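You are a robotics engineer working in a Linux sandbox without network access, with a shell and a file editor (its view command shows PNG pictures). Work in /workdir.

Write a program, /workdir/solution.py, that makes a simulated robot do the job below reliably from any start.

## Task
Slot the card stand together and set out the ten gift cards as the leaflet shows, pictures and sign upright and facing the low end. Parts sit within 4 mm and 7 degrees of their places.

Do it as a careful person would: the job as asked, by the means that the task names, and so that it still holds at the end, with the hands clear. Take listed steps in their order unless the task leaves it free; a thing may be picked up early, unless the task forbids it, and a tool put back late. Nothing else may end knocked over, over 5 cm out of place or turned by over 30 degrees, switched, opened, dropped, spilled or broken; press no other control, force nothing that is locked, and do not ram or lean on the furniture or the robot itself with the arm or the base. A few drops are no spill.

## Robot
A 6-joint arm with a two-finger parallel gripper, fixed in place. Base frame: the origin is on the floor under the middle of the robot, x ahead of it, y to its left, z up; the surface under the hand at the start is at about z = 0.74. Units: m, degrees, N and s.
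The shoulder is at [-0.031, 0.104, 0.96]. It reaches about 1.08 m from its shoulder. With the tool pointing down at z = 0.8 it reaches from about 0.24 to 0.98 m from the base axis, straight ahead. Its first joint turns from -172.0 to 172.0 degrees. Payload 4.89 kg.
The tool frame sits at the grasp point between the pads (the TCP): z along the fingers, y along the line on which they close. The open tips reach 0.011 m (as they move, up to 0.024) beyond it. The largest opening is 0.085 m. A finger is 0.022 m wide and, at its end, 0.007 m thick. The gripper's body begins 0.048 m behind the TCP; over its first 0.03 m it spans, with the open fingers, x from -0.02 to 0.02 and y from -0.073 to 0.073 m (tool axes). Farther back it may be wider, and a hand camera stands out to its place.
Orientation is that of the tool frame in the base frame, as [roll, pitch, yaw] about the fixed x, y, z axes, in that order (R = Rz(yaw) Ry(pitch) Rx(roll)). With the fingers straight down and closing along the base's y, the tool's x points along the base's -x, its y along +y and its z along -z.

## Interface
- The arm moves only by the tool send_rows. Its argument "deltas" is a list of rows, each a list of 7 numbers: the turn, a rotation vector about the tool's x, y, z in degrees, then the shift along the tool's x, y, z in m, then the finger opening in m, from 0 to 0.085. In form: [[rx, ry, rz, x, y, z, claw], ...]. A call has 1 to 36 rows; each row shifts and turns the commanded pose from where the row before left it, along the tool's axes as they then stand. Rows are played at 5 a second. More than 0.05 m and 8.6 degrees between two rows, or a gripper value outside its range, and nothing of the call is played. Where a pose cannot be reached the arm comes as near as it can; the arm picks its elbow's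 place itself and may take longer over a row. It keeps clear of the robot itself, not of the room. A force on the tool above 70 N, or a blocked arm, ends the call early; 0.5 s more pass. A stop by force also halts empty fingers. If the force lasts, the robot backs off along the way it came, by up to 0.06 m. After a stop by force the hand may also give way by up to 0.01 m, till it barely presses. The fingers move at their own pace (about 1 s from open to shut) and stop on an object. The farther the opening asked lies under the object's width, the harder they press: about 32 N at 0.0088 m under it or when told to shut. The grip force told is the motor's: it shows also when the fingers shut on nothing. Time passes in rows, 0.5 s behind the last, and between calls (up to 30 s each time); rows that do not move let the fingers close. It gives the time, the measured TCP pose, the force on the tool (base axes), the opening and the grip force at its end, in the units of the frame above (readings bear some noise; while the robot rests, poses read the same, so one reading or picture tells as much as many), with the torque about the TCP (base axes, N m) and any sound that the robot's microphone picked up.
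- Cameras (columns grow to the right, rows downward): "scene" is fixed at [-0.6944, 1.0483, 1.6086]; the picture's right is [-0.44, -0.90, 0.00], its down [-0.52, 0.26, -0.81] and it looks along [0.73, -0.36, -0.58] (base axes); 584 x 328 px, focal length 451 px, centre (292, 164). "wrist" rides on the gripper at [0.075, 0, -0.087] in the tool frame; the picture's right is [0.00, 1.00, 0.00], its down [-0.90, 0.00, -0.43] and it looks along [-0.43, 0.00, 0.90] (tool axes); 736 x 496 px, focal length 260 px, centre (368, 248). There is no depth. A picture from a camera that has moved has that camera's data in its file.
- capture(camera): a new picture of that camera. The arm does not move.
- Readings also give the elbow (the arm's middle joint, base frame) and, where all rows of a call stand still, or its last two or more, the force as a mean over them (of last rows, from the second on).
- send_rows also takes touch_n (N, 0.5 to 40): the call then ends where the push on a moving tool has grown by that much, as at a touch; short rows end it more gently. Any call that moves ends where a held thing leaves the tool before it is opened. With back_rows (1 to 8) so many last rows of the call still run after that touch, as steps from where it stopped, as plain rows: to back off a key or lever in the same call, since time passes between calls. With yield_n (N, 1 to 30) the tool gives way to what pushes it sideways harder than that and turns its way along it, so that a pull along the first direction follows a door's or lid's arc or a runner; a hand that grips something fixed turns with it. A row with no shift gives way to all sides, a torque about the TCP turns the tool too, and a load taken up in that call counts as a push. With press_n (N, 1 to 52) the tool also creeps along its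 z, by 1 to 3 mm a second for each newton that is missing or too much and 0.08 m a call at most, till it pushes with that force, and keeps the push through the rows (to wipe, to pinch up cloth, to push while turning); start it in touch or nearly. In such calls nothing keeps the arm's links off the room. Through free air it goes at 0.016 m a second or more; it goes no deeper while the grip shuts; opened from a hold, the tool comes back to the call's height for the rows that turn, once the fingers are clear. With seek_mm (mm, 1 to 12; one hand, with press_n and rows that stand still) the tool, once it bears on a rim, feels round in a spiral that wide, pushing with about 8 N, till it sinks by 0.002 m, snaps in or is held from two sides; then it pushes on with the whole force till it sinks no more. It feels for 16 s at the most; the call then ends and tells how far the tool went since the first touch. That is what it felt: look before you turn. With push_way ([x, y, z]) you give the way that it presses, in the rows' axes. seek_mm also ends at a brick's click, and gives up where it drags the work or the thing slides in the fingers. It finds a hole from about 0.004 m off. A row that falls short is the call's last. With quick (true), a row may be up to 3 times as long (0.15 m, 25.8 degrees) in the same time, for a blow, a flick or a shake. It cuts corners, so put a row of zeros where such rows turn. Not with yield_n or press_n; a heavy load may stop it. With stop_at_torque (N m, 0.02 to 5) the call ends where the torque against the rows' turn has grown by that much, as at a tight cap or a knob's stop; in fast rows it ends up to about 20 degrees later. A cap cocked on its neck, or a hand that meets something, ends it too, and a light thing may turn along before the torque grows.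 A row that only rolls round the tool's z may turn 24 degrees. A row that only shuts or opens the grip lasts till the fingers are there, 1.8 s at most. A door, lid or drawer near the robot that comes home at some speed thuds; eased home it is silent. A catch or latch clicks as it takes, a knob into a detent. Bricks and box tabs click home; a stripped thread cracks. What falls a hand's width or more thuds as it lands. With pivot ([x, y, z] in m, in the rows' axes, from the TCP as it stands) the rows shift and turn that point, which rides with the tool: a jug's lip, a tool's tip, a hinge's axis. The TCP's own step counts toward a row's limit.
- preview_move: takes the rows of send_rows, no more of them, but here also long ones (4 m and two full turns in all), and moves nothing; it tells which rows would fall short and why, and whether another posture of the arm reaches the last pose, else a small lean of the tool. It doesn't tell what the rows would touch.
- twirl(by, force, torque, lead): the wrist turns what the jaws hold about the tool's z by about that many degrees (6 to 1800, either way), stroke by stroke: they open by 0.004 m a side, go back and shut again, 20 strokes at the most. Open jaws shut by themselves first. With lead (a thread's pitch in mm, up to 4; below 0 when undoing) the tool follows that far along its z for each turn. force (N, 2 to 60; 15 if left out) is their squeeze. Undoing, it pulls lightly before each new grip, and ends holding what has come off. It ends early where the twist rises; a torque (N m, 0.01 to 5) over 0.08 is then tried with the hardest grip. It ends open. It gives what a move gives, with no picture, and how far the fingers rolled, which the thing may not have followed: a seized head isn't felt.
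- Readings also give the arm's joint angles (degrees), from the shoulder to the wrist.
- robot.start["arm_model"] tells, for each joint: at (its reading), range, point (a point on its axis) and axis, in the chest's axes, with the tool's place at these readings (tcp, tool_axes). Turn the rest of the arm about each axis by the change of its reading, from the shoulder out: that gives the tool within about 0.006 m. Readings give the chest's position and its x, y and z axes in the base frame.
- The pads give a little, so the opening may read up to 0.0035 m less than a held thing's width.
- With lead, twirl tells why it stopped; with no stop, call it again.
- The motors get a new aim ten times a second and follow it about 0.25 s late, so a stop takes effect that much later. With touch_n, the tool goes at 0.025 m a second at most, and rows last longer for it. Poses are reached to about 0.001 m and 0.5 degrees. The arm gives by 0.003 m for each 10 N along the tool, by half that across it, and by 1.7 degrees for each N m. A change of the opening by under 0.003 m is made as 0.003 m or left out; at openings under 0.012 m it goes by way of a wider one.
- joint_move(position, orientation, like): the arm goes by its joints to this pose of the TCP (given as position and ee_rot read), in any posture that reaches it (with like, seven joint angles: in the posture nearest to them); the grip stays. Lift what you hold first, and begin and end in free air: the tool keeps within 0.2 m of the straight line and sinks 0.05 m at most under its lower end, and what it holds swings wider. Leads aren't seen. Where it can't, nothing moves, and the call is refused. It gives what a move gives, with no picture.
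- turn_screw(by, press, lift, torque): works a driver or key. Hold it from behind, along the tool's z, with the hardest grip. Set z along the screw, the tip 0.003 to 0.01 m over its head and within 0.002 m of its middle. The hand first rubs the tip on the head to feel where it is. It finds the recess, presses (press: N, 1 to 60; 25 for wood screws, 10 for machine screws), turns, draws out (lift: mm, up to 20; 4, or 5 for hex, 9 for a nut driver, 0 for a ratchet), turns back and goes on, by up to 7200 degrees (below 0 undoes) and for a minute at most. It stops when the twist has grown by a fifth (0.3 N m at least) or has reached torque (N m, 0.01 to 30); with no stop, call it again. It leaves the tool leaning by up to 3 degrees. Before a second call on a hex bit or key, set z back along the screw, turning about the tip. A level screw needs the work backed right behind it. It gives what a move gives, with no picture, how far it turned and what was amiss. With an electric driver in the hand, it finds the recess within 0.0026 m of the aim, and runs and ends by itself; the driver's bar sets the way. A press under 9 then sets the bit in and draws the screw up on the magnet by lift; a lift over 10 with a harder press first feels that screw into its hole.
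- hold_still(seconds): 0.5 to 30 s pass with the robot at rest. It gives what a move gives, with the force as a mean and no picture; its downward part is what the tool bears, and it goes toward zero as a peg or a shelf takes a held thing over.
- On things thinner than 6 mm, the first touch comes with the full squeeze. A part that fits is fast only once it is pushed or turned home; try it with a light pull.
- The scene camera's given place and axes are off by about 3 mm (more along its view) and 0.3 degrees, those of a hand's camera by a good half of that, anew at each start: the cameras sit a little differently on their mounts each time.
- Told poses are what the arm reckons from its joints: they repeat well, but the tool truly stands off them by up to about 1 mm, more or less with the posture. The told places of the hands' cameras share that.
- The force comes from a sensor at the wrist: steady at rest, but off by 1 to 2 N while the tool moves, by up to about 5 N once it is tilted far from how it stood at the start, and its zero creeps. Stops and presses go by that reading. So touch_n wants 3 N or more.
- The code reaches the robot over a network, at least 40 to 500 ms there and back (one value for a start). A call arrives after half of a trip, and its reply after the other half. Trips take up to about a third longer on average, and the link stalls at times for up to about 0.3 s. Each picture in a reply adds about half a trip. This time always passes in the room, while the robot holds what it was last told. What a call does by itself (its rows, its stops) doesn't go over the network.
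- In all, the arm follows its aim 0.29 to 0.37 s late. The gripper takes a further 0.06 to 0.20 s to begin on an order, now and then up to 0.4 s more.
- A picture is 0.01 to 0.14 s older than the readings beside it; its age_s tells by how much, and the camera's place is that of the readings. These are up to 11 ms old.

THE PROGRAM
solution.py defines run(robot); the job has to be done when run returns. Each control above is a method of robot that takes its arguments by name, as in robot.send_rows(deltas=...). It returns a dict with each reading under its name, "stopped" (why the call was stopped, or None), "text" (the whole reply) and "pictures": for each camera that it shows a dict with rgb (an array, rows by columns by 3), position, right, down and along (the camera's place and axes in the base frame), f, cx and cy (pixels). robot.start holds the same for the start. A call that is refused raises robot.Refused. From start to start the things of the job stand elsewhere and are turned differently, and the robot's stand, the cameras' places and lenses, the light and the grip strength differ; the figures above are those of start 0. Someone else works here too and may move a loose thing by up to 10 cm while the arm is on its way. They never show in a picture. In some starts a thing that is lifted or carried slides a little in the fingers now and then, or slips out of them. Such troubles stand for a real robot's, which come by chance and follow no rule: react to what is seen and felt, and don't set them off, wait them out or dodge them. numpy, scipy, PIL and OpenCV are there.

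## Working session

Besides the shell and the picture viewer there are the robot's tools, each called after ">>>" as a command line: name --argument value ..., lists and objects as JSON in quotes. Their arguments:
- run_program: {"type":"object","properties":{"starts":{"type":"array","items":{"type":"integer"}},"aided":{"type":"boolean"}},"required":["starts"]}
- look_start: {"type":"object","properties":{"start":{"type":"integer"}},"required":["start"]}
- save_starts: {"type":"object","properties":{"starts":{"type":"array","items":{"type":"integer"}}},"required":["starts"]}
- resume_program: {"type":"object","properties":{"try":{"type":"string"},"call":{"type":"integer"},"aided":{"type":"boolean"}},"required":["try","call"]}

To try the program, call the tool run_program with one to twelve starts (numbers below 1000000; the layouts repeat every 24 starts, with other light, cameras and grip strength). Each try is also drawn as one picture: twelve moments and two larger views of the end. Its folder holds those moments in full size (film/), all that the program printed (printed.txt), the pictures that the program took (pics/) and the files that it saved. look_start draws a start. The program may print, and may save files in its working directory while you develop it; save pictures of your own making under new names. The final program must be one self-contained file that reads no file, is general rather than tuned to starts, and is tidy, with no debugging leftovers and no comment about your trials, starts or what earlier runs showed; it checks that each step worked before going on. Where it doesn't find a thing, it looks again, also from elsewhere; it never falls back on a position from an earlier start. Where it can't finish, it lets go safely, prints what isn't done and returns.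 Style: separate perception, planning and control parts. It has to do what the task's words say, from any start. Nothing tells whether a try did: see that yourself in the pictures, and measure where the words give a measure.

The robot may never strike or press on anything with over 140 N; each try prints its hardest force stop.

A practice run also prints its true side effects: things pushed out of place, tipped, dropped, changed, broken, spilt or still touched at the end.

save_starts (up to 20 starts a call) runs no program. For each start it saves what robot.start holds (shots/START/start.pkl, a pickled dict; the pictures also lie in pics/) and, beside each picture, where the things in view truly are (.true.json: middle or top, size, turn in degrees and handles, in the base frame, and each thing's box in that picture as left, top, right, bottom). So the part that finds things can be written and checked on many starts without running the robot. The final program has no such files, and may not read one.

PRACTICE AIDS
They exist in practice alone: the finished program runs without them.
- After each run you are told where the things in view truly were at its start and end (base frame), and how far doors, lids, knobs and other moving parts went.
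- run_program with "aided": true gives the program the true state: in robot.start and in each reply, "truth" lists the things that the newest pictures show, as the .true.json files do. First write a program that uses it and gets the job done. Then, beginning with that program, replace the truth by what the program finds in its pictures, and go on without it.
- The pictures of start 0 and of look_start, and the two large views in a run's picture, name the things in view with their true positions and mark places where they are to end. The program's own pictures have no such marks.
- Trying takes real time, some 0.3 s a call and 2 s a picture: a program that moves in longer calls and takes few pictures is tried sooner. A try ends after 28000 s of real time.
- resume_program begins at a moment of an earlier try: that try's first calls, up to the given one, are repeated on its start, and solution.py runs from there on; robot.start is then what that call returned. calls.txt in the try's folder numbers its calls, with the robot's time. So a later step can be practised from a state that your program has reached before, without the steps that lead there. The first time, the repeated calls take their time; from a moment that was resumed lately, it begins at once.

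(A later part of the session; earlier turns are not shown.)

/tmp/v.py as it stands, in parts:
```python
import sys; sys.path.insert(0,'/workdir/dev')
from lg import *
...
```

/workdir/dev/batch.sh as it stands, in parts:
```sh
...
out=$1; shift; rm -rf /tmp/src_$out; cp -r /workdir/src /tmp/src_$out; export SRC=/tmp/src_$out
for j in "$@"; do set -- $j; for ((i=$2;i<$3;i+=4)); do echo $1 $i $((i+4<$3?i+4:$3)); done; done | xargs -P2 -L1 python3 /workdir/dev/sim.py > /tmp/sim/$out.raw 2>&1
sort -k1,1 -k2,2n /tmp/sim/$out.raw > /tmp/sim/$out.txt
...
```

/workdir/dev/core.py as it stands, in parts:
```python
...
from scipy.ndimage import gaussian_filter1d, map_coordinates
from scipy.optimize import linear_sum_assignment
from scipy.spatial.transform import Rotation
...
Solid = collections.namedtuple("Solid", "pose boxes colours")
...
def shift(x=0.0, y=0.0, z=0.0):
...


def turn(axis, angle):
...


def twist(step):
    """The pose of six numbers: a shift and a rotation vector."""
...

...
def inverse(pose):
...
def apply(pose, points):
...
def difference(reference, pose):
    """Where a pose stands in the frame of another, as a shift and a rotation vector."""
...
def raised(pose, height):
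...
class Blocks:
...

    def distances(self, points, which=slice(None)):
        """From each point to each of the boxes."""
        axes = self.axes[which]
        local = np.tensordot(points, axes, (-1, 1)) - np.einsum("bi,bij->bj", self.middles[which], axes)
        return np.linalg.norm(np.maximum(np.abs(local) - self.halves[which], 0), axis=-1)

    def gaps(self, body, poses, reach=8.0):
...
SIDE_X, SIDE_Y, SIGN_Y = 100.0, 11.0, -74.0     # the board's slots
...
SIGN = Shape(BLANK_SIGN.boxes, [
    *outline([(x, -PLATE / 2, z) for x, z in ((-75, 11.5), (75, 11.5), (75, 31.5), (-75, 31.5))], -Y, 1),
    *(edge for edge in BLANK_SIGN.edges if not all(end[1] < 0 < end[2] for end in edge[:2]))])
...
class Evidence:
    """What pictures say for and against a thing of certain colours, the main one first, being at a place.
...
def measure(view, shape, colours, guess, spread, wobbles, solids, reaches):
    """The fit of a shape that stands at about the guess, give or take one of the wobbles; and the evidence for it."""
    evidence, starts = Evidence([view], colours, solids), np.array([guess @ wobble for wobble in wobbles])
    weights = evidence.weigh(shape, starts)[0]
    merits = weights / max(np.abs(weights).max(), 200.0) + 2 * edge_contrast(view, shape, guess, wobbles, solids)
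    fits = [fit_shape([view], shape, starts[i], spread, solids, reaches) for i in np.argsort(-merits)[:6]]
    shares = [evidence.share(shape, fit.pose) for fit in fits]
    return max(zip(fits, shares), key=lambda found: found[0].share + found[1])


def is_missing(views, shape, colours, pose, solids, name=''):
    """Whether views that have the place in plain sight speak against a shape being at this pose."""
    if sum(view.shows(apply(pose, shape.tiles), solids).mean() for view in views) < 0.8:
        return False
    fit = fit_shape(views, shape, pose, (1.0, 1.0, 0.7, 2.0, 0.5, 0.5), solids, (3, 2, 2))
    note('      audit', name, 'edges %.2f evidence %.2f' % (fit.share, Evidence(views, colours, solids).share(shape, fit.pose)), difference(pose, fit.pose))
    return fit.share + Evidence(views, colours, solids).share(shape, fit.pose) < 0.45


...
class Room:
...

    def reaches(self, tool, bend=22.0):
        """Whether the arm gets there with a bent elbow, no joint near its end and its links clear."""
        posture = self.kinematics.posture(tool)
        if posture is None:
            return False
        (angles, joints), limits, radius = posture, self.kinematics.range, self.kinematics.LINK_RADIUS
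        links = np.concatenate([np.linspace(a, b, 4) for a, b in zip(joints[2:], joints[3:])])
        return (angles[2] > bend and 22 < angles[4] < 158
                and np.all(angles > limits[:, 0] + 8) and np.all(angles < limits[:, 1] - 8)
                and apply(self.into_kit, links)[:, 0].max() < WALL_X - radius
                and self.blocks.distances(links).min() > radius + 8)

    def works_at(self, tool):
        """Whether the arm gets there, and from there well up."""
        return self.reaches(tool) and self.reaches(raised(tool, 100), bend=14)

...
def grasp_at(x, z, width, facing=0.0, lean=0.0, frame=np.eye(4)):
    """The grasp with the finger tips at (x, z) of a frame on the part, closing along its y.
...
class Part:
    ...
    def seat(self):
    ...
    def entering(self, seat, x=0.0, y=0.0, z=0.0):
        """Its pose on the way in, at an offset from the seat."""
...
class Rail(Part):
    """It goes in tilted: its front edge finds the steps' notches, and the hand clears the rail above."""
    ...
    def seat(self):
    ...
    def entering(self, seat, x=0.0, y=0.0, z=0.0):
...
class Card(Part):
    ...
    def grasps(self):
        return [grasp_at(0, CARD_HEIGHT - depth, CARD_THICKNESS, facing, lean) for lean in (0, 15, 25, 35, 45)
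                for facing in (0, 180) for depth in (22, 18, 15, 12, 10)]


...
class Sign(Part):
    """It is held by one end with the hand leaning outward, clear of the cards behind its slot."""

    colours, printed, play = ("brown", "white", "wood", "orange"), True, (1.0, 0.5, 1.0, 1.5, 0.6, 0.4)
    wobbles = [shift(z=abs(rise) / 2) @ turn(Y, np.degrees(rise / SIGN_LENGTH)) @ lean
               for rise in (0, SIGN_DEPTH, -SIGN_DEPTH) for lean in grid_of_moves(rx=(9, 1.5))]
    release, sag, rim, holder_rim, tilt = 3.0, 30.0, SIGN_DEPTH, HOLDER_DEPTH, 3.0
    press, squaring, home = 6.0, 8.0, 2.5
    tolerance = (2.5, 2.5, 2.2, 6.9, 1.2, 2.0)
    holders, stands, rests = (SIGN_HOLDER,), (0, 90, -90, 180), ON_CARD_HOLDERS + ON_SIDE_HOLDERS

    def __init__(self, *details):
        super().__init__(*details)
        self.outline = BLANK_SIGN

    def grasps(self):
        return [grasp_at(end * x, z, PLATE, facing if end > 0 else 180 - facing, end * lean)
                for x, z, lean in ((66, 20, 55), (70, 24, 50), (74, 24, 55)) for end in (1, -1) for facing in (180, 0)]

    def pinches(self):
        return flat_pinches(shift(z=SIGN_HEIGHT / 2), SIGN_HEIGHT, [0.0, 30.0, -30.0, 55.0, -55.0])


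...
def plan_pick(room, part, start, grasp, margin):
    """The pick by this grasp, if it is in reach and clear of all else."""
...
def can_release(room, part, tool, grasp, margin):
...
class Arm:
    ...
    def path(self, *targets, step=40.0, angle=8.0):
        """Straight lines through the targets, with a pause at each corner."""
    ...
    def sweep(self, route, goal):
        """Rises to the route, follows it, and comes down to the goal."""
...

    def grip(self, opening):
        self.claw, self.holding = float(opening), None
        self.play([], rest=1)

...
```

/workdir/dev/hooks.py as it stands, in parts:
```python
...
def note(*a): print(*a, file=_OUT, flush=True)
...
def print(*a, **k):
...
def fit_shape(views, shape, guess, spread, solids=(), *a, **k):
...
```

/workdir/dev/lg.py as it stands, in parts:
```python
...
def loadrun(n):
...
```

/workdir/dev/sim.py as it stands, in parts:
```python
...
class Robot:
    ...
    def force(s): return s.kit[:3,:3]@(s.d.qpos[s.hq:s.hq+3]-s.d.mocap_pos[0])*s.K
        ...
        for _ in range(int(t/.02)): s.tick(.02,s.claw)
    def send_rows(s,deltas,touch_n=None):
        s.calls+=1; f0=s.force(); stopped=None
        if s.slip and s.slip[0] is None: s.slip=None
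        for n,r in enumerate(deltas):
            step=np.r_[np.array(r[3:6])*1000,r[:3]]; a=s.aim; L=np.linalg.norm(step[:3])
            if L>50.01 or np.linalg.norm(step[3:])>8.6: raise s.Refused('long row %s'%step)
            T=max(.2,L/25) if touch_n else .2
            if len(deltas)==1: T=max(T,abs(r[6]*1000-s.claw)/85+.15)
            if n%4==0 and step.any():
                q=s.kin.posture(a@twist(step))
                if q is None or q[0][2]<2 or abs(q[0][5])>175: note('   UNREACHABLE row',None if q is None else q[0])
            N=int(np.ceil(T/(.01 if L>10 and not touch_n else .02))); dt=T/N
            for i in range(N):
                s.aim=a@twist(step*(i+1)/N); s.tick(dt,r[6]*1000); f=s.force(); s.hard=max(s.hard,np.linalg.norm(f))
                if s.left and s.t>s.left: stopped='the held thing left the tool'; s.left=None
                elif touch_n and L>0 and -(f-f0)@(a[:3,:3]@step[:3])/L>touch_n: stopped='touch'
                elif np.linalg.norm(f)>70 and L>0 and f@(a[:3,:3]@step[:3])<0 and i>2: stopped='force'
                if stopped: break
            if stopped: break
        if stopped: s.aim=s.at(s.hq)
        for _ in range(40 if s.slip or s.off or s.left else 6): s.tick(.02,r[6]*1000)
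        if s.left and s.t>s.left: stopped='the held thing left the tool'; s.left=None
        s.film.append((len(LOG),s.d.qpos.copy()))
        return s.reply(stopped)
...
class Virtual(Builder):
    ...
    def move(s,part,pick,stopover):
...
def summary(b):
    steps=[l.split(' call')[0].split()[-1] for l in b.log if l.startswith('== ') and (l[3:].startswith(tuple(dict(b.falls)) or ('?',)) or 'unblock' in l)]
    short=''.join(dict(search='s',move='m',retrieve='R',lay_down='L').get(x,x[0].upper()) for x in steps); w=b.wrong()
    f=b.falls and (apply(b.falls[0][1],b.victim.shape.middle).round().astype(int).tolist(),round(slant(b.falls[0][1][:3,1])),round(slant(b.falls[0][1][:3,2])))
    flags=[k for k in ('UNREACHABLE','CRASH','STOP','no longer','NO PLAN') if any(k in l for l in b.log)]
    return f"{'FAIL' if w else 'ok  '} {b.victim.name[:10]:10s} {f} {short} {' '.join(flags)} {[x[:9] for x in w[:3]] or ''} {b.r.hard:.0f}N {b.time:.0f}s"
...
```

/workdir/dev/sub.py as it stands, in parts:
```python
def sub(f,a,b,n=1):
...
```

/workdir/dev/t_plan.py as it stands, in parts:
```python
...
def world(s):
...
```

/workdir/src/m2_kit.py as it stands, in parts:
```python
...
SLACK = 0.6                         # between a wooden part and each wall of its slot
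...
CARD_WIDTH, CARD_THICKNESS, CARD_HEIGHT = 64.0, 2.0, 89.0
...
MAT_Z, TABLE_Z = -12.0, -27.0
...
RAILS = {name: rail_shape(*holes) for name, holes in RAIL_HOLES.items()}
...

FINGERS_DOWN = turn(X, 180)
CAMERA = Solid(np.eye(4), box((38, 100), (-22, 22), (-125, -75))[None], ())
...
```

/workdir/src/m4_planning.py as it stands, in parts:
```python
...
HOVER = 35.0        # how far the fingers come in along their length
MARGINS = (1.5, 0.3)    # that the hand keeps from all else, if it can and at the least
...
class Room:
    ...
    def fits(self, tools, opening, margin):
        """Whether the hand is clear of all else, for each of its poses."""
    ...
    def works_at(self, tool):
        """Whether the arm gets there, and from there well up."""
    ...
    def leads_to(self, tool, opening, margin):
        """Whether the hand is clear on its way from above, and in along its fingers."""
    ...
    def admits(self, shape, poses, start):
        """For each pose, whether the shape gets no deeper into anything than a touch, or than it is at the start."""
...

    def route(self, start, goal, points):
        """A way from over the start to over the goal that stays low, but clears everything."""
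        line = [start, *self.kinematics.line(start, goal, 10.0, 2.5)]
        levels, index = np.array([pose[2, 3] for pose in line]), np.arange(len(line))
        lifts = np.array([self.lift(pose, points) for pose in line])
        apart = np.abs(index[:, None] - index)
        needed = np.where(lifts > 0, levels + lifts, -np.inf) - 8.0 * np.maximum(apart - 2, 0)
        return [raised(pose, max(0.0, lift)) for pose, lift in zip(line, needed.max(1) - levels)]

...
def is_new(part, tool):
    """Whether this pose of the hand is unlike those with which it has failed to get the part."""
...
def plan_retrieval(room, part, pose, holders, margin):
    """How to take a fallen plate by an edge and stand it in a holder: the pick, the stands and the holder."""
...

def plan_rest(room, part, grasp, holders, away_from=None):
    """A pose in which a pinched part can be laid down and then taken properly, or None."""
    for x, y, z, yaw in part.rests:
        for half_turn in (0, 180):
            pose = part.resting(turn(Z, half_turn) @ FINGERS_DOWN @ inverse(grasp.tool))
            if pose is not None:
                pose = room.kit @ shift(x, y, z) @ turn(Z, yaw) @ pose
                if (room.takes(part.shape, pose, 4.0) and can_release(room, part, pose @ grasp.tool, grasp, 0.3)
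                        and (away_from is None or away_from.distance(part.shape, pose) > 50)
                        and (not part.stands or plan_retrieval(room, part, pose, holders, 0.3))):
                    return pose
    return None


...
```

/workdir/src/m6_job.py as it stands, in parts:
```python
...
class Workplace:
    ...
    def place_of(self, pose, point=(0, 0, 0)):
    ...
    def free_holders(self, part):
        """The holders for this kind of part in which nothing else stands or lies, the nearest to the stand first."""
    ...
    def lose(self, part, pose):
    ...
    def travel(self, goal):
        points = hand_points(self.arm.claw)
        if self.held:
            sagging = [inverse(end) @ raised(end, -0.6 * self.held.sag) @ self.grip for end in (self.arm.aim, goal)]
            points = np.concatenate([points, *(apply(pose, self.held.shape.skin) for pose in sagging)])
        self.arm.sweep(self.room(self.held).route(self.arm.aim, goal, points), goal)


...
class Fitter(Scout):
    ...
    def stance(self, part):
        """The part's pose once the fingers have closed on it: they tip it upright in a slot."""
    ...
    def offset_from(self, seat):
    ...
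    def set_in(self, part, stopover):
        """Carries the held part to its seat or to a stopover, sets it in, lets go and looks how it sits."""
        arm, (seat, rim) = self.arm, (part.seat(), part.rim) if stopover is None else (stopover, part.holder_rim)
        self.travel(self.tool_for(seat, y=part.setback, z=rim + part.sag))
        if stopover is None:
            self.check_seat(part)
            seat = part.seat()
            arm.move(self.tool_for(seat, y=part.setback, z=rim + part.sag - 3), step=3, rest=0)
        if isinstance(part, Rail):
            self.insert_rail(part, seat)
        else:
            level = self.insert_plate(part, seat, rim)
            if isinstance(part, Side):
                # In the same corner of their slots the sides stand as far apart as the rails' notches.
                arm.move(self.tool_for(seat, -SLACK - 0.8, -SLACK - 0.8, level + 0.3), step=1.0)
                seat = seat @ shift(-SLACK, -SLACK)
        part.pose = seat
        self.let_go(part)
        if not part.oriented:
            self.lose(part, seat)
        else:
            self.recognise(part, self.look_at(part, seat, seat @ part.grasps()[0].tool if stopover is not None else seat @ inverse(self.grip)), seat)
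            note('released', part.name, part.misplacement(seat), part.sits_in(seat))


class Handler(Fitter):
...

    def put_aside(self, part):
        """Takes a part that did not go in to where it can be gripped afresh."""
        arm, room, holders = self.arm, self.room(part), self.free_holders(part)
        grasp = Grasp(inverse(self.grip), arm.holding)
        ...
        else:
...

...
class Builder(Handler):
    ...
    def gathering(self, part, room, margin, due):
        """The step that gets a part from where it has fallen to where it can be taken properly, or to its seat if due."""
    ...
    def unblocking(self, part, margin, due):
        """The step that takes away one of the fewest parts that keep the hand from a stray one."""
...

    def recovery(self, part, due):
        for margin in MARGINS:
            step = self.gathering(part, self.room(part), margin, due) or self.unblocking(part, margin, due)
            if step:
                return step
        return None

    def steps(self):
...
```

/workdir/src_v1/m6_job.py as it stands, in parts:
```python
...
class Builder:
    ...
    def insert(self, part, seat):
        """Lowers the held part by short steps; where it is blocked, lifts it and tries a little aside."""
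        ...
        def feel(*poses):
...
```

```bash
cd /workdir && cat > /tmp/e1.py <<'EOF'
import sys; sys.path.insert(0,'/workdir/dev')
from sub import *
sub(4,'''    colours, printed, play = ("brown", "white", "wood", "orange"), True, (1.0, 0.5, 1.0, 1.5, 0.6, 0.4)
''','''    colours, printed, aside = ("brown", "white", "wood", "orange"), True, 125.0
    play = (1.2, 0.5, 0.3, 1.0, 0.15, 0.2)
''')
sub(4,'''    tolerance = (2.5, 2.5, 2.2, 6.9, 1.2, 2.0)''','''    tolerance = (2.8, 2.5, 2.2, 6.9, 1.3, 1.1)''')
sub(3,'''    fits = [fit_shape([view], shape, starts[i], spread, solids, reaches) for i in np.argsort(-merits)[:6]]
    shares = [evidence.share(shape, fit.pose) for fit in fits]
    return max(zip(fits, shares), key=lambda found: found[0].share + found[1])
''','''    found = []
    for start in starts[np.argsort(-merits)[:6]]:
        fit = fit_shape([view], shape, start, spread, solids, reaches)
        share, strain = evidence.share(shape, fit.pose), np.linalg.norm(difference(start, fit.pose) / spread)
        found.append((fit.share + share - 0.04 * strain, fit, share))
    return max(found, key=lambda entry: entry[0])[1:]
''')
sub(3,'''    return fit.share + Evidence(views, colours, solids).share(shape, fit.pose) < 0.45''','''    return fit.share < min(0.7, 0.45 - Evidence(views, colours, solids).share(shape, fit.pose))''')
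sub(6,'''                seat = seat @ shift(-SLACK, -SLACK)
''','''                seat = seat @ shift(-SLACK, -SLACK)
            elif isinstance(part, Sign):
                # Drawn against the end of the slot at which it is held, it can't rest on the rim at the other.
                way = seat[:3, 0] * 4.0 * np.sign(inverse(self.grip)[0, 3]) + 0.3 * Z
                arm.feel(shift(*way) @ arm.aim, limit=3, step=1.0)
                note('   drawn', self.offset_from(seat), arm.force)
''')
EOF
python3 /tmp/e1.py && ./build.sh src/m6_job.py dev/hooks.py && sed -i 's/^    f2=.*//; /res=\[\]/,/res.append/d; s/    print(s,out.*/    print(s,out)/' /tmp/v.py && python3 /tmp/v.py; cat > /tmp/v2.py <<'EOF'
import sys; sys.path.insert(0,'/workdir/dev')
from lg import *
for s in range(10,22):
    L,V=loadrun(f'22.{s}'); ck=L['checkpoints']; kit=ck[max(ck)]['kit']; out=''
    txt=open(f'/workdir/runs/022_start{s}/notes.txt').read()
    for name,i in re.findall(r'recognise (\w+ (?:slot )?rail) v (\d+)',txt):
        f=next(f for f in L['fits'] if f['views']==[int(i)]); sol=[Solid(*q) for q in f['solids']]; g=f['guess']
        fit,ev=measure(V[int(i)],RAILS[name],Rail.colours,g,Rail.play,Rail.wobbles,sol,Rail.reaches); d=difference(g,fit.pose)
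        out+=' | z%.1f rx%.1f ry%.1f %.2f'%(d[2],d[3],d[4],fit.share)
    print(s,out)
EOF
python3 /tmp/v2.py; cat dev/t_plan.py
```

```text
10  [-0.3  0.  -0.   0.2 -0.1  0. ] 0.98 0.70 [ 0.4 -0.   0.2  0.  -0.1 -0.1] 0.98 0.73
11  [-1.6  0.9  0.2 -0.2  0.   0. ] 0.96 0.81 [ 0.4  0.4  0.3 -0.1  0.   0.1] 0.99 0.79
12  [ 0.   0.6  0.1 -0.3  0.   0.1] 0.82 0.77 [-1.7 -0.   5.  -0.1  3.3  0.2] 0.90 0.65
13  [ 0.6  0.4 -0.1  0.2  0.1 -0.1] 0.98 0.72 [ 0.8 -0.3  0.  -0.  -0.  -0.1] 0.97 0.74
14  [-0.9  0.1  0.1 -0.1 -0.1 -0.1] 0.97 0.69 [ 0.5 -0.2  0.2  0.1 -0.1  0.1] 0.98 0.63
15  [-1.3  0.7  0.2 -0.3  0.1  0. ] 0.97 0.78 [ 0.6  0.3  4.4 -0.1  3.3 -0.2] 0.84 0.85
16  [-1.1 -0.   0.1 -0.1 -0.1 -0. ] 0.98 0.82 [ 0.3  0.3  0.3 -0.1 -0.1 -0. ] 0.98 0.78
17  [-0.2  0.2  0.1 -0.2 -0.1 -0.1] 0.98 0.71 [ 0.2  0.1  0.2  0.5 -0.  -0.2] 0.87 0.73
18  [ 0.2  0.1  0.  -0.2 -0.  -0.1] 0.98 0.73 [-0.6 -0.5  0.1  0.3 -0.  -0.3] 0.97 0.68
19  [-0.8  0.1  0.1 -0.  -0.1 -0. ] 0.98 0.77 [-0.2 -0.4  0.1 -0.1 -0.  -0.2] 0.99 0.83
20  [-0.6  0.4  0.2  0.  -0.1 -0.1] 0.98 0.73 [ 1.4  0.1  0.1  0.1 -0.  -0. ] 0.98 0.79
21  [-0.3 -0.  -0.1  0.1 -0.   0. ] 0.98 0.74 [-0.3 -0.1  0.2  0.3 -0.1 -0.2] 0.96 0.67
10  | z0.6 rx0.0 ry-0.0 1.00 | z3.0 rx7.2 ry-0.6 0.82 | z0.9 rx-0.0 ry0.0 0.82 | z-0.2 rx-0.0 ry-0.2 0.98 | z-0.6 rx0.0 ry0.3 0.73 | z0.7 rx0.0 ry-0.2 1.00 | z0.7 rx0.0 ry-0.1 0.89
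11  | z0.6 rx0.1 ry-0.0 0.89 | z0.3 rx-0.0 ry0.0 0.87 | z0.0 rx-0.1 ry0.0 0.94 | z-0.5 rx0.1 ry0.2 0.85 | z0.3 rx0.1 ry-0.1 0.83 | z0.8 rx0.0 ry-0.2 0.92
12  | z0.6 rx-0.0 ry0.0 0.95 | z0.2 rx-0.0 ry-0.0 0.87 | z0.1 rx-0.1 ry0.1 0.84 | z-0.9 rx-0.0 ry0.2 0.85 | z0.8 rx-0.0 ry0.0 0.93 | z1.0 rx-0.0 ry-0.0 0.98
13  | z0.4 rx0.0 ry0.1 0.98 | z3.1 rx13.8 ry0.2 0.85 | z0.3 rx-0.0 ry-0.0 0.84 | z0.0 rx0.0 ry0.2 0.95 | z-0.4 rx0.0 ry0.3 0.71 | z0.4 rx0.0 ry0.1 1.00 | z0.3 rx0.1 ry-0.0 0.90
14  | z0.6 rx0.0 ry-0.0 0.92 | z0.6 rx0.0 ry0.1 0.86 | z-0.0 rx-0.1 ry0.1 0.92 | z-0.3 rx-0.0 ry0.0 0.79 | z0.6 rx0.0 ry-0.1 0.94 | z0.7 rx0.0 ry-0.1 0.98
15  | z0.2 rx0.0 ry-0.0 0.96 | z1.5 rx6.7 ry-0.1 0.85 | z0.0 rx-0.1 ry-0.1 0.96 | z-0.2 rx-0.0 ry0.1 0.76 | z0.6 rx0.0 ry-0.1 0.99 | z0.8 rx0.0 ry-0.2 0.92
16  | z0.4 rx0.0 ry-0.1 1.00 | z0.4 rx-0.0 ry0.0 0.86 | z0.2 rx-0.1 ry0.2 0.94 | z-0.5 rx0.0 ry0.3 0.81 | z0.5 rx-0.0 ry-0.1 0.99 | z0.7 rx0.0 ry-0.1 0.90
17  | z0.4 rx0.0 ry0.0 0.89 | z0.6 rx-0.0 ry0.2 0.79 | z0.2 rx0.1 ry0.0 0.76 | z-0.4 rx0.0 ry0.3 0.73 | z0.8 rx0.1 ry-0.1 0.84 | z0.4 rx0.1 ry0.0 0.89
18  | z0.4 rx0.1 ry0.1 0.88 | z0.6 rx-0.0 ry0.1 0.85 | z-0.0 rx0.2 ry0.2 0.82 | z-0.5 rx0.0 ry0.3 0.72 | z0.6 rx0.1 ry-0.0 1.00 | z0.6 rx0.0 ry-0.1 0.97
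19  | z0.6 rx0.0 ry0.0 1.00 | z0.4 rx0.1 ry-0.0 0.77 | z-0.0 rx-0.1 ry0.1 0.96 | z-0.6 rx0.1 ry0.4 0.76 | z0.6 rx0.0 ry-0.0 1.00 | z0.7 rx-0.0 ry-0.1 1.00
20  | z0.7 rx0.1 ry0.1 0.92 | z0.3 rx-0.0 ry0.0 0.82 | z-0.0 rx0.1 ry0.2 0.90 | z-0.6 rx0.0 ry0.2 0.75 | z0.6 rx0.1 ry0.1 0.91 | z0.7 rx0.1 ry0.0 0.83
21  | z0.7 rx0.1 ry0.2 0.85 | z0.4 rx-0.0 ry0.1 0.85 | z0.0 rx0.2 ry0.2 0.81 | z-0.4 rx0.1 ry0.1 0.72 | z0.2 rx0.2 ry0.1 0.80 | z0.6 rx0.1 ry-0.1 0.95
import sys; sys.path.insert(0,'/workdir/dev')
from lg import *
import json,time,types
note=lambda *a:None
exec(open('/workdir/src/m6_job.py').read())
def truekit(s):
    for t in json.load(open(f'/workdir/shots/{s}/pics/000_scene.true.json'))['things']:
        if t['name']=='blue gift card': return shift(t['centre'][0]*1000,t['centre'][1]*1000,767)@turn(Z,t['yaw'])@shift(235.5,181.2,0)
names='blue green white red orange teal black purple pink yellow'.split()
def world(s):
    d=pickle.load(open(f'/workdir/shots/{s}/start.pkl','rb'))
    b=Builder.__new__(Builder); b.arm=types.SimpleNamespace(kinematics=Kinematics(d)); b.kit=truekit(s); b.board=Part('base',BOARD,b.kit); b.board.done=True; b.list_parts()
    for p in b.parts:
        if isinstance(p,Card): p.pose=b.kit@CARD_HOLDERS[names.index(p.name.split()[0])]@turn(X,-4)
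        if isinstance(p,Rail):
            t=[t for t in json.load(open(f'/workdir/shots/{s}/pics/000_scene.true.json'))['things'] if t['name']==p.name][0]
            p.pose=shift(*np.array(t['centre'])*1000)@shift(z=10)@turn(Z,t['yaw'])
    return b
if __name__=='__main__':
  for s in map(int,sys.argv[1:]):
    b=world(s); out=[]; t0=time.time()
    for p in b.parts:
        st=b.placing(p)
        if st and st.func.__name__=='move':
            _,pick,stop=st.args
            g=pick.grasp.tool; tip=apply(g,(0,0,tip_reach(pick.grasp.width))); lean=lean_of(pick.grasp)
            out.append(f"{p.name[:3]}:{tip[0]:.0f},{tip[2]:.0f},f{facing_of(pick.grasp)},l{lean:.0f},o{pick.opening:.0f}"+('' if stop is None else ' RELAY'+str(difference(b.kit,stop)[:2].round())))
        else: out.append(p.name+' FAIL '+str(st and st.func.__name__))
        p.pose=p.seat()@turn(X,-3 if isinstance(p,Card) else 0); p.done=True
    print(s,round(time.time()-t0,1),' '.join(out))
```

```bash
cd /workdir && cat > /tmp/e1.py <<'EOF'
import sys; sys.path.insert(0,'/workdir/dev')
from sub import *
sub(3,'''        share, strain = evidence.share(shape, fit.pose), np.linalg.norm(difference(start, fit.pose) / spread)
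        found.append((fit.share + share - 0.04 * strain, fit, share))
''','''        strain = np.linalg.norm(difference(start, fit.pose) / spread) + np.linalg.norm(difference(guess, start)[:3]) / 1.5
        share = evidence.share(shape, fit.pose)
        found.append((fit.share + share - 0.04 * strain, fit, share))
        note('      cand', difference(guess, fit.pose), '%.2f %.2f %.2f' % (fit.share, share, strain)) if 0 else None
''')
EOF
python3 /tmp/e1.py && sed -i 's/ if 0 else None$//' src/m3_perception.py && ./build.sh src/m6_job.py dev/hooks.py && cat > /tmp/v2.py <<'EOF'
import sys; sys.path.insert(0,'/workdir/dev')
from lg import *
import core; core.note=print
for s,name,k in ((15,'socket rail',1),(10,'socket rail',1),(15,'sign',1),(12,'sign',1)):
    L,V=loadrun(f'22.{s}'); ck=L['checkpoints']; kit=ck[max(ck)]['kit']; out=''
    txt=open(f'/workdir/runs/022_start{s}/notes.txt').read()
    i=re.findall(r'recognise %s v (\d+)'%name,txt)[k]; C=Sign if name=='sign' else Rail
    f=next(f for f in L['fits'] if f['views']==[int(i)]); sol=[Solid(*q) for q in f['solids']]; g=f['guess'] if C is Rail else kit@shift(0,SIGN_Y,-9)
    fit,ev=measure(V[int(i)],RAILS.get(name,SIGN),C.colours,g,C.play,C.wobbles,sol,C.reaches); print(s,name,difference(g,fit.pose))
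EOF
python3 /tmp/v2.py; sed -i "/note('      cand'/d" src/m3_perception.py
```

```text
      cand [ 0.14 -0.69  0.57 -0.05 -0.28  0.05] 0.86 0.27 3.62
      cand [ 0.   -0.69  0.38 -0.03 -0.    0.06] 0.87 0.22 0.44
      cand [ 0.55 -0.76  1.59  6.78 -0.39  0.09] 0.85 0.26 5.01
      cand [ 0.47 -0.76  1.49  6.72 -0.13  0.07] 0.85 0.27 2.47
      cand [ 0.04 -0.69  0.69 -0.04  0.32  0.06] 0.86 0.22 3.52
      cand [ 0.38 -0.76  1.64  6.74  0.28  0.05] 0.85 0.27 5.11
15 socket rail [ 0.   -0.69  0.38 -0.03 -0.    0.06]
      cand [-0.31 -2.27  2.94  7.13 -0.34  0.29] 0.82 0.22 2.86
      cand [-0.34 -2.27  2.99  7.16 -0.59  0.31] 0.82 0.22 4.13
      cand [-0.23 -2.27  3.03  7.14 -0.04  0.26] 0.82 0.22 5.07
      cand [ 0.17 -2.32  4.89 13.53 -0.29  0.3 ] 0.81 0.20 5.06
      cand [ 0.56 -2.31  5.5  13.78 -1.06  0.43] 0.79 0.23 5.24
      cand [ 0.07 -2.33  5.08 13.61  0.26  0.22] 0.80 0.18 6.15
10 socket rail [-0.31 -2.27  2.94  7.13 -0.34  0.29]
      cand [ 0.58  0.31  4.38 -0.12  3.25 -0.18] 0.84 0.85 4.28
      cand [ 0.58  0.29  4.34 -0.21  3.25 -0.18] 0.84 0.85 4.84
      cand [-2.14  0.13  4.96  0.    3.38 -0.1 ] 0.91 0.79 5.86
      cand [-0.63  1.5   0.12 -2.29  0.4  -1.23] 0.82 0.89 8.34
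      cand [-0.66  1.79  0.15 -1.5   0.43 -1.42] 0.86 0.89 9.08
      cand [-0.52 -0.03 -0.05 -3.38  0.05 -0.11] 0.36 0.92 0.90
15 sign [ 0.58  0.31  4.38 -0.12  3.25 -0.18]
      cand [ 1.34  0.12  4.45 -0.17  3.24  0.09] 0.84 0.66 4.24
      cand [-0.34  1.58  0.16 -1.54  0.34 -1.19] 0.83 0.75 7.79
      cand [-1.65 -0.02  4.99 -0.05  3.31  0.16] 0.90 0.65 5.67
      cand [-0.37  1.51  0.13 -1.74  0.35 -1.17] 0.84 0.73 8.29
      cand [-0.37  1.62  0.21 -1.4   0.34 -1.19] 0.83 0.73 7.43
      cand [ 1.45  0.1   4.43 -0.23  3.26  0.09] 0.84 0.67 4.84
12 sign [-1.65 -0.02  4.99 -0.05  3.31  0.16]
```

```bash
cd /workdir && ./build.sh src/m6_job.py dev/hooks.py && (python3 dev/t_plan.py $(seq 0 11) > /tmp/p1 & python3 dev/t_plan.py $(seq 12 23) > /tmp/p2; wait); cat /tmp/p1 /tmp/p2 | awk '{n=gsub(/RELAY/,"RELAY"); f=gsub(/FAIL/,"FAIL"); printf "%s:%d%s ",$1,n,(f?"F":"")}'; echo; grep -E "^(10|17) " /tmp/p1 /tmp/p2 | cut -c1-900; python3 - <<'EOF'
import sys; sys.path.insert(0,'/workdir/dev')
from t_plan import *
for s in (10,17):
    b=world(s); print('axis',apply(inverse(b.kit),b.arm.kinematics.points[0]).round())
    for p in b.parts:
        if isinstance(p,Card):
            room=b.room(p); out=[]
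            for depth in (22,15,10):
                rel=[l for l in range(0,50,3) if any(can_release(room,p,p.entering(p.seat())@g.tool,g,0.3) for g in [grasp_at(0,89-depth,2,f,l) for f in (0,180)])]
                pk=[l for l in range(0,50,3) if any(plan_pick(room,p,b.stance(p),g,0.3) for g in [grasp_at(0,89-depth,2,f,l) for f in (0,180)])]
                out.append(f'd{depth} rel {rel[:1]+rel[-1:]} pick {pk[:1]}')
            print(s,p.name[:6],out)
        p.pose=p.seat()@turn(X,-3 if isinstance(p,Card) else 0); p.done=True
EOF
```

```text
0:2 1:3 2:1 3:3 4:3 5:4 6:1 7:1 8:4 9:0 10:2 11:3 12:3 13:4 14:3 15:3 16:1 17:2 18:4 19:1 20:3 21:3 22:1 23:2 
/tmp/p1:10 0.8 lef:10,36,f180,l-0,o30 rig:10,36,f180,l-0,o30 soc:0,-12,f0,l-0,o38 fou:0,-7,f0,l-0,o38 thr:0,-7,f0,l-0,o38 red:0,67,f0,l-0,o30 bla:0,67,f0,l-0,o30 whi:0,67,f0,l-0,o30 blu:0,77,f0,l-0,o30 pur:0,77,f0,l-0,o30 ora:0,77,f0,l-0,o30 tea:0,77,f0,l-0,o30 pin:0,67,f0,l15,o30 RELAY[-235.  -59.] gre:0,77,f0,l-0,o30 yel:0,67,f0,l25,o30 RELAY[-235. -121.] lef:0,65,f0,l-0,o30 rig:0,65,f0,l-0,o30 sig:-74,24,f0,l-55,o30
/tmp/p2:17 0.6 lef:10,36,f180,l-0,o30 rig:10,36,f180,l-0,o30 soc:0,-12,f0,l-0,o38 fou:0,-7,f0,l-0,o38 thr:0,-7,f0,l-0,o38 red:0,67,f0,l-0,o30 bla:0,67,f0,l-0,o30 whi:0,67,f0,l-0,o30 blu:0,77,f0,l-0,o30 pur:0,77,f0,l-0,o30 ora:0,77,f0,l-0,o30 tea:0,77,f0,l-0,o30 pin:0,67,f0,l-0,o30 RELAY[-235.  -59.] gre:0,77,f0,l-0,o30 yel:0,67,f0,l15,o30 RELAY[-235. -121.] lef:0,65,f0,l-0,o30 rig:0,65,f0,l-0,o30 sig:-74,24,f0,l-55,o30
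axis [ 272. -652.  193.]
10 red ca ['d22 rel [0, 48] pick [0]', 'd15 rel [0, 48] pick [0]', 'd10 rel [0, 48] pick [0]']
10 black  ['d22 rel [0, 48] pick [0]', 'd15 rel [0, 48] pick [0]', 'd10 rel [0, 48] pick [0]']
10 white  ['d22 rel [0, 48] pick [0]', 'd15 rel [0, 48] pick [0]', 'd10 rel [0, 48] pick [0]']
10 blue c ['d22 rel [] pick [0]', 'd15 rel [] pick [0]', 'd10 rel [0, 12] pick [0]']
10 purple ['d22 rel [] pick [0]', 'd15 rel [] pick [0]', 'd10 rel [0, 12] pick [0]']
10 orange ['d22 rel [] pick [0]', 'd15 rel [] pick [0]', 'd10 rel [0, 12] pick [0]']
10 teal c ['d22 rel [12, 48] pick [0]', 'd15 rel [9, 48] pick [0]', 'd10 rel [0, 48] pick [0]']
10 pink c ['d22 rel [] pick [3]', 'd15 rel [] pick [3]', 'd10 rel [0, 12] pick [3]']
10 green  ['d22 rel [] pick [0]', 'd15 rel [] pick [0]', 'd10 rel [0, 12] pick [0]']
10 yellow ['d22 rel [] pick [18]', 'd15 rel [] pick [18]', 'd10 rel [0, 12] pick [18]']
axis [ 329. -585.  193.]
17 red ca ['d22 rel [0, 48] pick [0]', 'd15 rel [0, 48] pick [0]', 'd10 rel [0, 48] pick [0]']
17 black  ['d22 rel [0, 48] pick [0]', 'd15 rel [0, 48] pick [0]', 'd10 rel [0, 48] pick [0]']
17 white  ['d22 rel [0, 48] pick [0]', 'd15 rel [0, 48] pick [0]', 'd10 rel [0, 48] pick [0]']
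17 blue c ['d22 rel [] pick [0]', 'd15 rel [] pick [0]', 'd10 rel [0, 12] pick [0]']
17 purple ['d22 rel [] pick [0]', 'd15 rel [] pick [0]', 'd10 rel [0, 12] pick [0]']
17 orange ['d22 rel [] pick [0]', 'd15 rel [] pick [0]', 'd10 rel [0, 12] pick [0]']
17 teal c ['d22 rel [12, 48] pick [0]', 'd15 rel [9, 48] pick [0]', 'd10 rel [0, 48] pick [0]']
17 pink c ['d22 rel [] pick [0]', 'd15 rel [] pick [3]', 'd10 rel [0, 12] pick [3]']
17 green  ['d22 rel [] pick [0]', 'd15 rel [] pick [0]', 'd10 rel [0, 12] pick [0]']
17 yellow ['d22 rel [] pick [12]', 'd15 rel [] pick [15]', 'd10 rel [0, 12] pick [15]']
```

```bash
cd /workdir && cat > /tmp/e1.py <<'EOF'
import sys; sys.path.insert(0,'/workdir/dev')
from sub import *
sub(4,'''        return [grasp_at(0, CARD_HEIGHT - depth, CARD_THICKNESS, facing, lean) for lean in (0, 15, 25, 35, 45)
                for facing in (0, 180) for depth in (22, 18, 15, 12, 10)]''','''        return [grasp_at(0, CARD_HEIGHT - depth, CARD_THICKNESS, facing, lean) for lean in (0, 5, 9, 13, 18, 25, 35, 45)
                for facing in (0, 180) for depth in (22, 18, 15, 12, 10)]''')
sub(4,'''    def reaches(self, tool, bend=22.0):''','''    def reaches(self, tool, bend=19.0):''')
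sub(4,'''self.reaches(raised(tool, 100), bend=14)''','''self.reaches(raised(tool, 100), bend=11)''')
EOF
python3 /tmp/e1.py && ./build.sh src/m6_job.py dev/hooks.py && (python3 dev/t_plan.py $(seq 0 11) > /tmp/p1 & python3 dev/t_plan.py $(seq 12 23) > /tmp/p2; wait); cat /tmp/p1 /tmp/p2 | awk '{n=gsub(/RELAY/,"RELAY"); f=gsub(/FAIL/,"FAIL"); printf "%s:%d%s ",$1,n,(f?"F":"")}'; echo; grep -E "^(5|13) " /tmp/p1 /tmp/p2 | cut -c200-900; grep FAIL /tmp/sim/b7.txt | cut -c1-150; grep -h ASTRAY runs/022*/notes.txt | head
```

```text
0:1 1:1 2:1 3:3 4:2 5:3 6:1 7:1 8:3 9:0 10:1 11:3 12:3 13:3 14:3 15:3 16:0 17:1 18:3 19:0 20:2 21:3 22:0 23:1 
0 pur:0,77,f0,l-0,o30 ora:0,67,f0,l9,o30 RELAY[-235.  -59.] tea:0,77,f0,l-0,o30 pin:0,67,f0,l13,o30 RELAY[-235.  -59.] gre:0,77,f0,l-0,o30 yel:0,74,f0,l35,o30 RELAY[-235. -121.] lef:0,65,f0,l-0,o30 rig:0,65,f0,l-0,o30 sig:-74,24,f0,l-55,o30
30 pur:0,77,f0,l-0,o30 ora:0,67,f0,l9,o30 RELAY[-235.  -59.] tea:0,77,f0,l-0,o30 pin:0,67,f0,l13,o30 RELAY[-235.  -59.] gre:0,77,f0,l-0,o30 yel:0,74,f0,l35,o30 RELAY[-235. -121.] lef:0,65,f0,l-0,o30 rig:0,65,f0,l-0,o30 sig:-74,24,f0,l-55,o30
Rail 44 FAIL socket rai ([43, 33, 83], 110, 23) msmsmsmsmsmsmsmsmsmsmsmmmmmmsssss no longer NO PLAN ['socket ra', 'four slot', 'red card'] 26N 204s
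Rail 60 FAIL socket rai ([114, -25, 61], 145, 67) msmsmsmsmsmsmsmsmsmsmsm NO PLAN ['socket ra', 'red card', 'black car'] 26N 194s
Side 28 FAIL right side ([83, -91, 2], 13, 77) ms NO PLAN ['right sid', 'socket ra', 'four slot'] 13N 3s
Sign 13 FAIL sign       ([33, -68, 13], 141, 51) ms NO PLAN ['sign'] 28N 3s
Sign 22 FAIL sign       ([12, -64, 11], 142, 52) ms NO PLAN ['sign'] 28N 3s
Sign 32 FAIL sign       ([20, -99, 0], 33, 123) ms NO PLAN ['sign'] 28N 4s
Topper 2 FAIL left butte ([18, 56, 4], 180, 90) ms NO PLAN ['left butt'] 28N 11s
Topper 11 FAIL left butte ([-35, 58, 164], 102, 12) msLsUss NO PLAN ['left butt'] 28N 33s
Topper 18 FAIL left butte ([153, 86, -9], 180, 90) ms NO PLAN ['left butt'] 28N 13s
Topper 19 FAIL left butte ([2, 49, 4], 180, 90) ms NO PLAN ['left butt'] 28N 11s
Topper 24 FAIL left butte ([150, 82, -4], 20, 86) ms NO PLAN ['left butt'] 28N 12s
Topper 26 FAIL left butte ([152, 81, -3], 21, 85) ms NO PLAN ['left butt'] 28N 15s
Topper 34 FAIL left butte ([-15, 33, 16], 90, 77) ms NO PLAN ['left butt'] 28N 12s
Topper 36 FAIL left butte ([169, -3, 7], 138, 75) msLsssssRRRRmmUsLsLsLsLsLsLsLsLsLsLsLsLm no longer ['four slot', 'blue card', 'purple ca'] 30N 114s
Topper 44 FAIL left butte ([-25, 144, -23], 0, 90) ms NO PLAN ['left butt'] 28N 13s
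Topper 48 FAIL left butte ([-50, -14, 54], 126, 104) msUssUssUsLsssssRRRRssRmLssLsLsLsLsLsLsLsLsLsLLsLsLsLsLsLsLsLsLsLsLm no longer NO PLAN ['four slo
      ASTRAY [-0.36 -1.79  1.07 -0.   -0.21 -0.03]
```

```bash
cd /workdir && cat > /tmp/e1.py <<'EOF'
import sys; sys.path.insert(0,'/workdir/dev')
from sub import *
sub(1,'from scipy.optimize import linear_sum_assignment','from scipy.optimize import linear_sum_assignment, linprog')
sub(1,'''    def distances(self, points, which=slice(None)):
        """From each point to each of the boxes."""
        axes = self.axes[which]
        local = np.tensordot(points, axes, (-1, 1)) - np.einsum("bi,bij->bj", self.middles[which], axes)
        return np.linalg.norm(np.maximum(np.abs(local) - self.halves[which], 0), axis=-1)
''','''    def local(self, points, which):
        axes = self.axes[which]
        return np.tensordot(points, axes, (-1, 1)) - np.einsum("bi,bij->bj", self.middles[which], axes)

    def distances(self, points, which=slice(None)):
        """From each point to each of the boxes."""
        return np.linalg.norm(np.maximum(np.abs(self.local(points, which)) - self.halves[which], 0), axis=-1)

    def drops(self, points, most=60.0):
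        """How far each point can sink, up to most, before it meets a box; below zero if it is inside one."""
        which = self.distances(points.mean(0)) < np.linalg.norm(np.ptp(points, axis=0)) / 2 + most
        local, down, halves = self.local(points, which), 1e-9 - self.axes[which, 2], self.halves[which]
        near, far = (-halves - local) / down, (halves - local) / down
        enter, leave = np.minimum(near, far).max(-1), np.maximum(near, far).min(-1)
        return np.where((enter < leave) & (leave > 0), enter, most).min(-1, initial=most)
''')
sub(4,'''    def route(self, start, goal, points):
        """A way from over the start to over the goal that stays low, but clears everything."""
        line = [start, *self.kinematics.line(start, goal, 10.0, 2.5)]
''','''    def route(self, stops, points):
        """A way from over the first stop to over the last that stays low, but clears everything."""
        line = [stops[0], *(pose for a, b in zip(stops, stops[1:]) for pose in self.kinematics.line(a, b, 10.0, 2.5))]
''')
sub(4,'''def plan_rest(room,''','''def plan_rest(room,''')
open('/workdir/src/m4_planning.py','a').write('''FINGERTIPS = 12.0       # the opening with which a plate is dragged
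CLEARING = np.array([250.0, -200.0, MAT_Z])     # open mat at its front edge, once the rails are in the stand


def come_to_rest(room, shape, pose):
    """The pose that a lying plate takes on what is under it; None if it would have to climb, tip or fall."""
    points, middle = apply(pose, shape.skin), apply(pose, shape.middle)
    drops, levers = room.blocks.drops(points), np.c_[np.ones(len(points)), (points - middle)[:, :2]]
    best = linprog([1, 0, 0], A_ub=-levers, b_ub=drops, bounds=[(-9, 9), (-0.3, 0.3), (-0.3, 0.3)]).x
    if best is None or drops.min() < -2.5 or np.any(np.abs(best) > (3.5, 0.09, 0.09)):
        return None
    rise, slope_x, slope_y = best
    return shift(*middle) @ twist([0, 0, rise, *np.degrees([slope_y, -slope_x]), 0]) @ shift(*-middle) @ pose


def slides(room, part):
    """The straight runs along which a lying plate can slide, each as its poses; they end well short of a fall."""
    for angle in np.arange(0, 360, 22.5):
        step, run = shift(*(room.kit @ turn(Z, angle))[:3, 0] * 5.0), [part.pose]
        while len(run) < 70 and (pose := come_to_rest(room, part.shape, step @ run[-1])) is not None:
            if not room.admits(part.shape, [raised(pose, 1.5)], part.pose)[0]:
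                break
            run.append(pose)
        yield run[:-2]


def presses(part):
    """Poses of the hand, in a lying plate's frame, with the finger tips on its upper face."""
    shape, up = part.shape, np.sign(part.pose[2, 1])
    face = shift(*shape.middle) @ shift(y=up * shape.thickness / 2) @ turn(X, -90 * up)
    return [face @ shift(x, y) @ turn(Z, yaw) @ grasp_at(0, 11 * np.sin(np.radians(abs(lean))), FINGERTIPS, 0, lean).tool
            for x, y in ((0, 0), (14, 0), (-14, 0), (0, 14), (0, -14)) for lean in (0, 20, -20) for yaw in range(0, 360, 45)]


def plan_drags(room, part, margin):
    """The ways to drag a lying plate, each as its pose at the end and the hand's poses, the shortest first."""
    if abs(part.pose[2, 1]) < 0.75:
        return []
    holds = [hold for hold in presses(part) if is_new(part, part.pose @ hold)
             and room.leads_to(part.pose @ hold, FINGERTIPS, margin) and room.works_at(part.pose @ hold)]
    drags = []
    for run in slides(room, part) if holds else ():
        if len(run) > 2:
            lengths = [np.logical_and.accumulate(room.fits(run @ hold, FINGERTIPS, margin)).sum() for hold in holds]
            tools = run @ holds[np.argmax(lengths)]
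            drags += [(run[end], tools[:end + 1]) for end in range(max(lengths) - 1, 1, -4)
                      if room.leads_to(tools[end], FINGERTIPS, margin) and room.reaches(tools[end])]
    return sorted(drags, key=lambda drag: len(drag[1]))

''')
sub(5,'''    def grip(self, opening):''','''    def wipe(self, poses, force):
        """Follows poses with the finger tips kept pressed onto what is under them."""
        self.play(poses, press_n=float(force))
        self.aim = self.pose.copy()

    def grip(self, opening):''')
sub(6,'''        self.arm.sweep(self.room(self.held).route(self.arm.aim, goal, points), goal)
''','''        self.arm.sweep(self.room(self.held).route([self.arm.aim, *self.detour(goal), goal], points), goal)

    def detour(self, goal):
        """The stops by which a butterfly is carried round the front of the stand, and not across its cards."""
        if isinstance(self.held, Topper):
            start, end = (self.place_of(tool @ self.grip) for tool in (self.arm.aim, goal))
            if start[0] * end[0] < 0 and abs(start[0] - end[0]) > 200:
                corners = [(np.sign(place[0]) * 180, -130, 10) for place in (start, end)]
                return [shift(*self.kit[:3, :3] @ (corner - end)) @ goal for corner in corners]
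        return []
''')
sub(6,'''    def put_aside(self, part):''','''    def drag(self, part, end, tools):
        """Slides a lying plate along with the finger tips pressed on its face."""
        arm = self.arm
        arm.claw = FINGERTIPS
        self.travel(tools[0] @ shift(z=-HOVER))
        part.failures.append(tools[0])
        unloaded = -arm.force @ arm.pose[:3, 2]
        touched = arm.feel(tools[0] @ shift(z=6), limit=4, step=3)
        note('   touch', touched, difference(tools[0], arm.pose), unloaded, 'to', self.place_of(end, part.shape.middle))
        if touched and difference(tools[0], arm.pose)[2] > -5:
            arm.wipe([shift(*(tool - tools[0])[:3, 3]) @ arm.aim for tool in tools[1:]], max(6 + unloaded, 2))
            note('   dragged', difference(tools[-1], arm.pose), arm.force)
        else:
            end = part.pose
        arm.move(arm.aim @ shift(z=-HOVER), step=8, rest=0)
        self.lose(part, end)

    def put_aside(self, part):''')
sub(6,'''    def recovery(self, part, due):
        for margin in MARGINS:
            step = self.gathering(part, self.room(part), margin, due) or self.unblocking(part, margin, due)
            if step:
                return step
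        return None
''','''    def dragging(self, part, drags):
        """The step that drags a lying plate to where a finger can get under it."""
        room, holders = self.room(part), self.free_holders(part)
        drag = next((drag for drag in drags if plan_retrieval(room, part, drag[0], holders, 3.0)), None)
        return drag and functools.partial(self.drag, part, *drag)

    def clearing(self, part, drags):
        """The step that drags a lying plate as near as it goes to the open mat."""
        drag = min(drags, key=lambda drag: np.linalg.norm(self.place_of(drag[0], part.shape.middle) - CLEARING), default=None)
        return drag and functools.partial(self.drag, part, *drag)

    def recovery(self, part, due):
        """The surest step toward getting a stray part back."""
        room, (wide, narrow) = self.room(part), MARGINS
        step = self.gathering(part, room, wide, due)
        drags = [] if step or isinstance(part, Rail) else plan_drags(room, part, wide)
        return (step or self.dragging(part, drags) or self.unblocking(part, wide, due)
                or self.gathering(part, room, narrow, due) or self.unblocking(part, narrow, due) or self.clearing(part, drags))
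''')
sub(2,'''FINGERS_DOWN = turn(X, 180)''','''FINGERS_DOWN = turn(X, 180)''')
S='/workdir/dev/sim.py'
sub(S,'def send_rows(s,deltas,touch_n=None):','def send_rows(s,deltas,touch_n=None,press_n=None):')
sub(S,'''                s.aim=a@twist(step*(i+1)/N); s.tick''','''                if press_n: a=a@shift(z=np.clip(2*(press_n+s.force()@a[:3,2]),-16,16)*dt)
                s.aim=a@twist(step*(i+1)/N); s.tick''')
sub(S,"lay_down='L')","lay_down='L',drag='D')")
EOF
python3 /tmp/e1.py && tail -c 200 src/m4_planning.py && for i in 86 95 98 99 112 171; do echo $i; done | xargs -P2 -I{} sh -c 'timeout 280 python3 dev/sim.py Card {} $(({}+1))'
```

```text
for end in range(max(lengths) - 1, 1, -4)
                      if room.leads_to(tools[end], FINGERTIPS, margin) and room.reaches(tools[end])]
    return sorted(drags, key=lambda drag: len(drag[1]))

Card 95 FAIL orange car ([-218, 87, -5], 157, 109) ms NO PLAN ['orange ca'] 29N 16s
Card 86 ok   teal card  ([41, -94, 0], 17, 92) msDsDsRsm   28N 19s
Card 98 ok   yellow car ([-307, -39, 1], 0, 90) msRsRsm   28N 12s
Card 99 ok   orange car ([-244, 19, 1], 180, 90) msUsRsUsRm   29N 30s
Card 112 FAIL black card ([-242, -66, 32], 106, 16) ms NO PLAN ['black car', 'white car', 'sign'] 25N 42s
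Card 171 FAIL black card ([-228, -58, 44], 98, 8) ms NO PLAN ['black car', 'white car', 'sign'] 25N 39s
```

```bash
cd /workdir; grep -c "def drag" src/m6_job.py; cat dev/why.py; python3 dev/simlog.py Card86 30 | cut -c1-170
```

```text
2
"""why.py Card18: state at the first NO PLAN"""
import sys; sys.path.insert(0,'/workdir/dev')
import sim; from sim import *
from builtins import print
k,seed=re.match(r'([A-Za-z]+)(\d+)',sys.argv[1]).groups()
orig=Builder.recovery
def rec(b,p,due):
    t0=time.time(); r=orig(b,p,due); print(p.name,r and r.func.__name__,'%.0fs'%(time.time()-t0),[l for l in LOG if 'blockers' in l][-1:])
    if r: return r
    near=[o for o in b.others(p,b.board) if not isinstance(o,Side)]
    for room,name in ((b.room(p),'all'),(b.room(p,*near),'bare')):
        if p.stands:
            picks=edge_picks(p.shape); c=collections.Counter()
            for q in picks:
                t=p.pose@q.tool
                if -t[2,2]<np.cos(np.radians(STEEPEST)): continue
                why='fits' if not room.fits(t,q.opening,.3)[0] else 'leads' if not room.leads_to(t,q.opening,.3) else 'reach' if not room.works_at(t) else 'swing' if not plan_swing(room,p,q._replace(start=p.pose,tool=t)) else 'OK'
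                c[why]+=1
            print(name,dict(c))
        c=collections.Counter()
        for g in p.pinches():
            t=p.pose@g.tool
            if -t[2,2]<.25: continue
            c['fits' if not room.fits(t,g.width,.2)[0] else 'leads' if not room.leads_to(t,g.width+2*p.gaps[-1],.3) else 'reach' if not room.works_at(t) else 'out' if room.way_out(p.shape,p.pose,g) is None else 'rest' if plan_rest(room,p,g,b.free_holders(p)) is None else 'OK']+=1
        print(name,'pinches',dict(c))
    sys.exit()
Builder.recovery=rec
print(summary(trial(k,int(seed))))
  0 == teal card move
  1    grasp [  0.   0. 101. 180.   0.   0.] 30.0 way [-0. -0. 18.] 1 False
  4    gripped 1.6928818041805682 [-0.  -0.  -0.1]
  4       grip error [-0.1  0.  -0.1 -0.   0.   0. ]
  5    lifted 1.6928818041607936
  5    SLIP at [-48.2 -56.6  68.9]
  6 PRINT teal card: it slipped out of the fingers
  8 == teal card search
  9    FOUND teal card [ 41.  -93.6   0.1] normal slant 17 up slant 92
  9 == teal card drag
 11    touch True [ 0.1  0.   0.4  0.1 -0.1  0. ] 0.0 to [  91.8 -114.7   -5. ]
 12    dragged [ 0.   0.4  1.5 -5.6 -2.8  0.4] [-1.3  0.6  5.8]
 13 == teal card search
 14    FOUND teal card [ 55.7 -99.3  -2.3] normal slant 15 up slant 90
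 14 == teal card drag
 16    touch True [ 0.1 -0.1 -0.2  0.  -0.1 -0. ] 0.0 to [135.7 -99.3  -2.8]
 17    dragged [-0.   0.1 -0.1 -0.4 -0.5  0.1] [-1.8  0.3  5.7]
 18 == teal card search
 19    FOUND teal card [133.1 -98.6  -1.9] normal slant 16 up slant 90
 19 == teal card retrieve
 19    grasp [ 21.    0.  104.8 180.    0.    0. ] 12.6 way [-30.3   6.   76.6] 4 False
 22    gripped 7.027733854900336 [ 1.  -0.7  2.7]
 22       grip error [-0.7 60.4 23.7 45.5  0.4 -0.1]
 24    lifted 1.6197355936383957
 24    stand [ -88. -124.  -12.    0.    0.    0.] -0.0 -0.0
 27    lowered True 6.066068932324129
 30    gripped 1.6928806404974983 [ 0.  -0.  -0.1]
 30       grip error [-1.6  0.   0.  -0.  -0.  -0. ]
 32    feel 0 [ 0.  0. -8.] -> [-0.  -0.   8.9] F [ 0.1 -0.   0.5]
 34    feel 0 [ 0.  -7.5 -3. ] -> [ 0.  -7.5  9. ] F [0.  0.  0.7]
```

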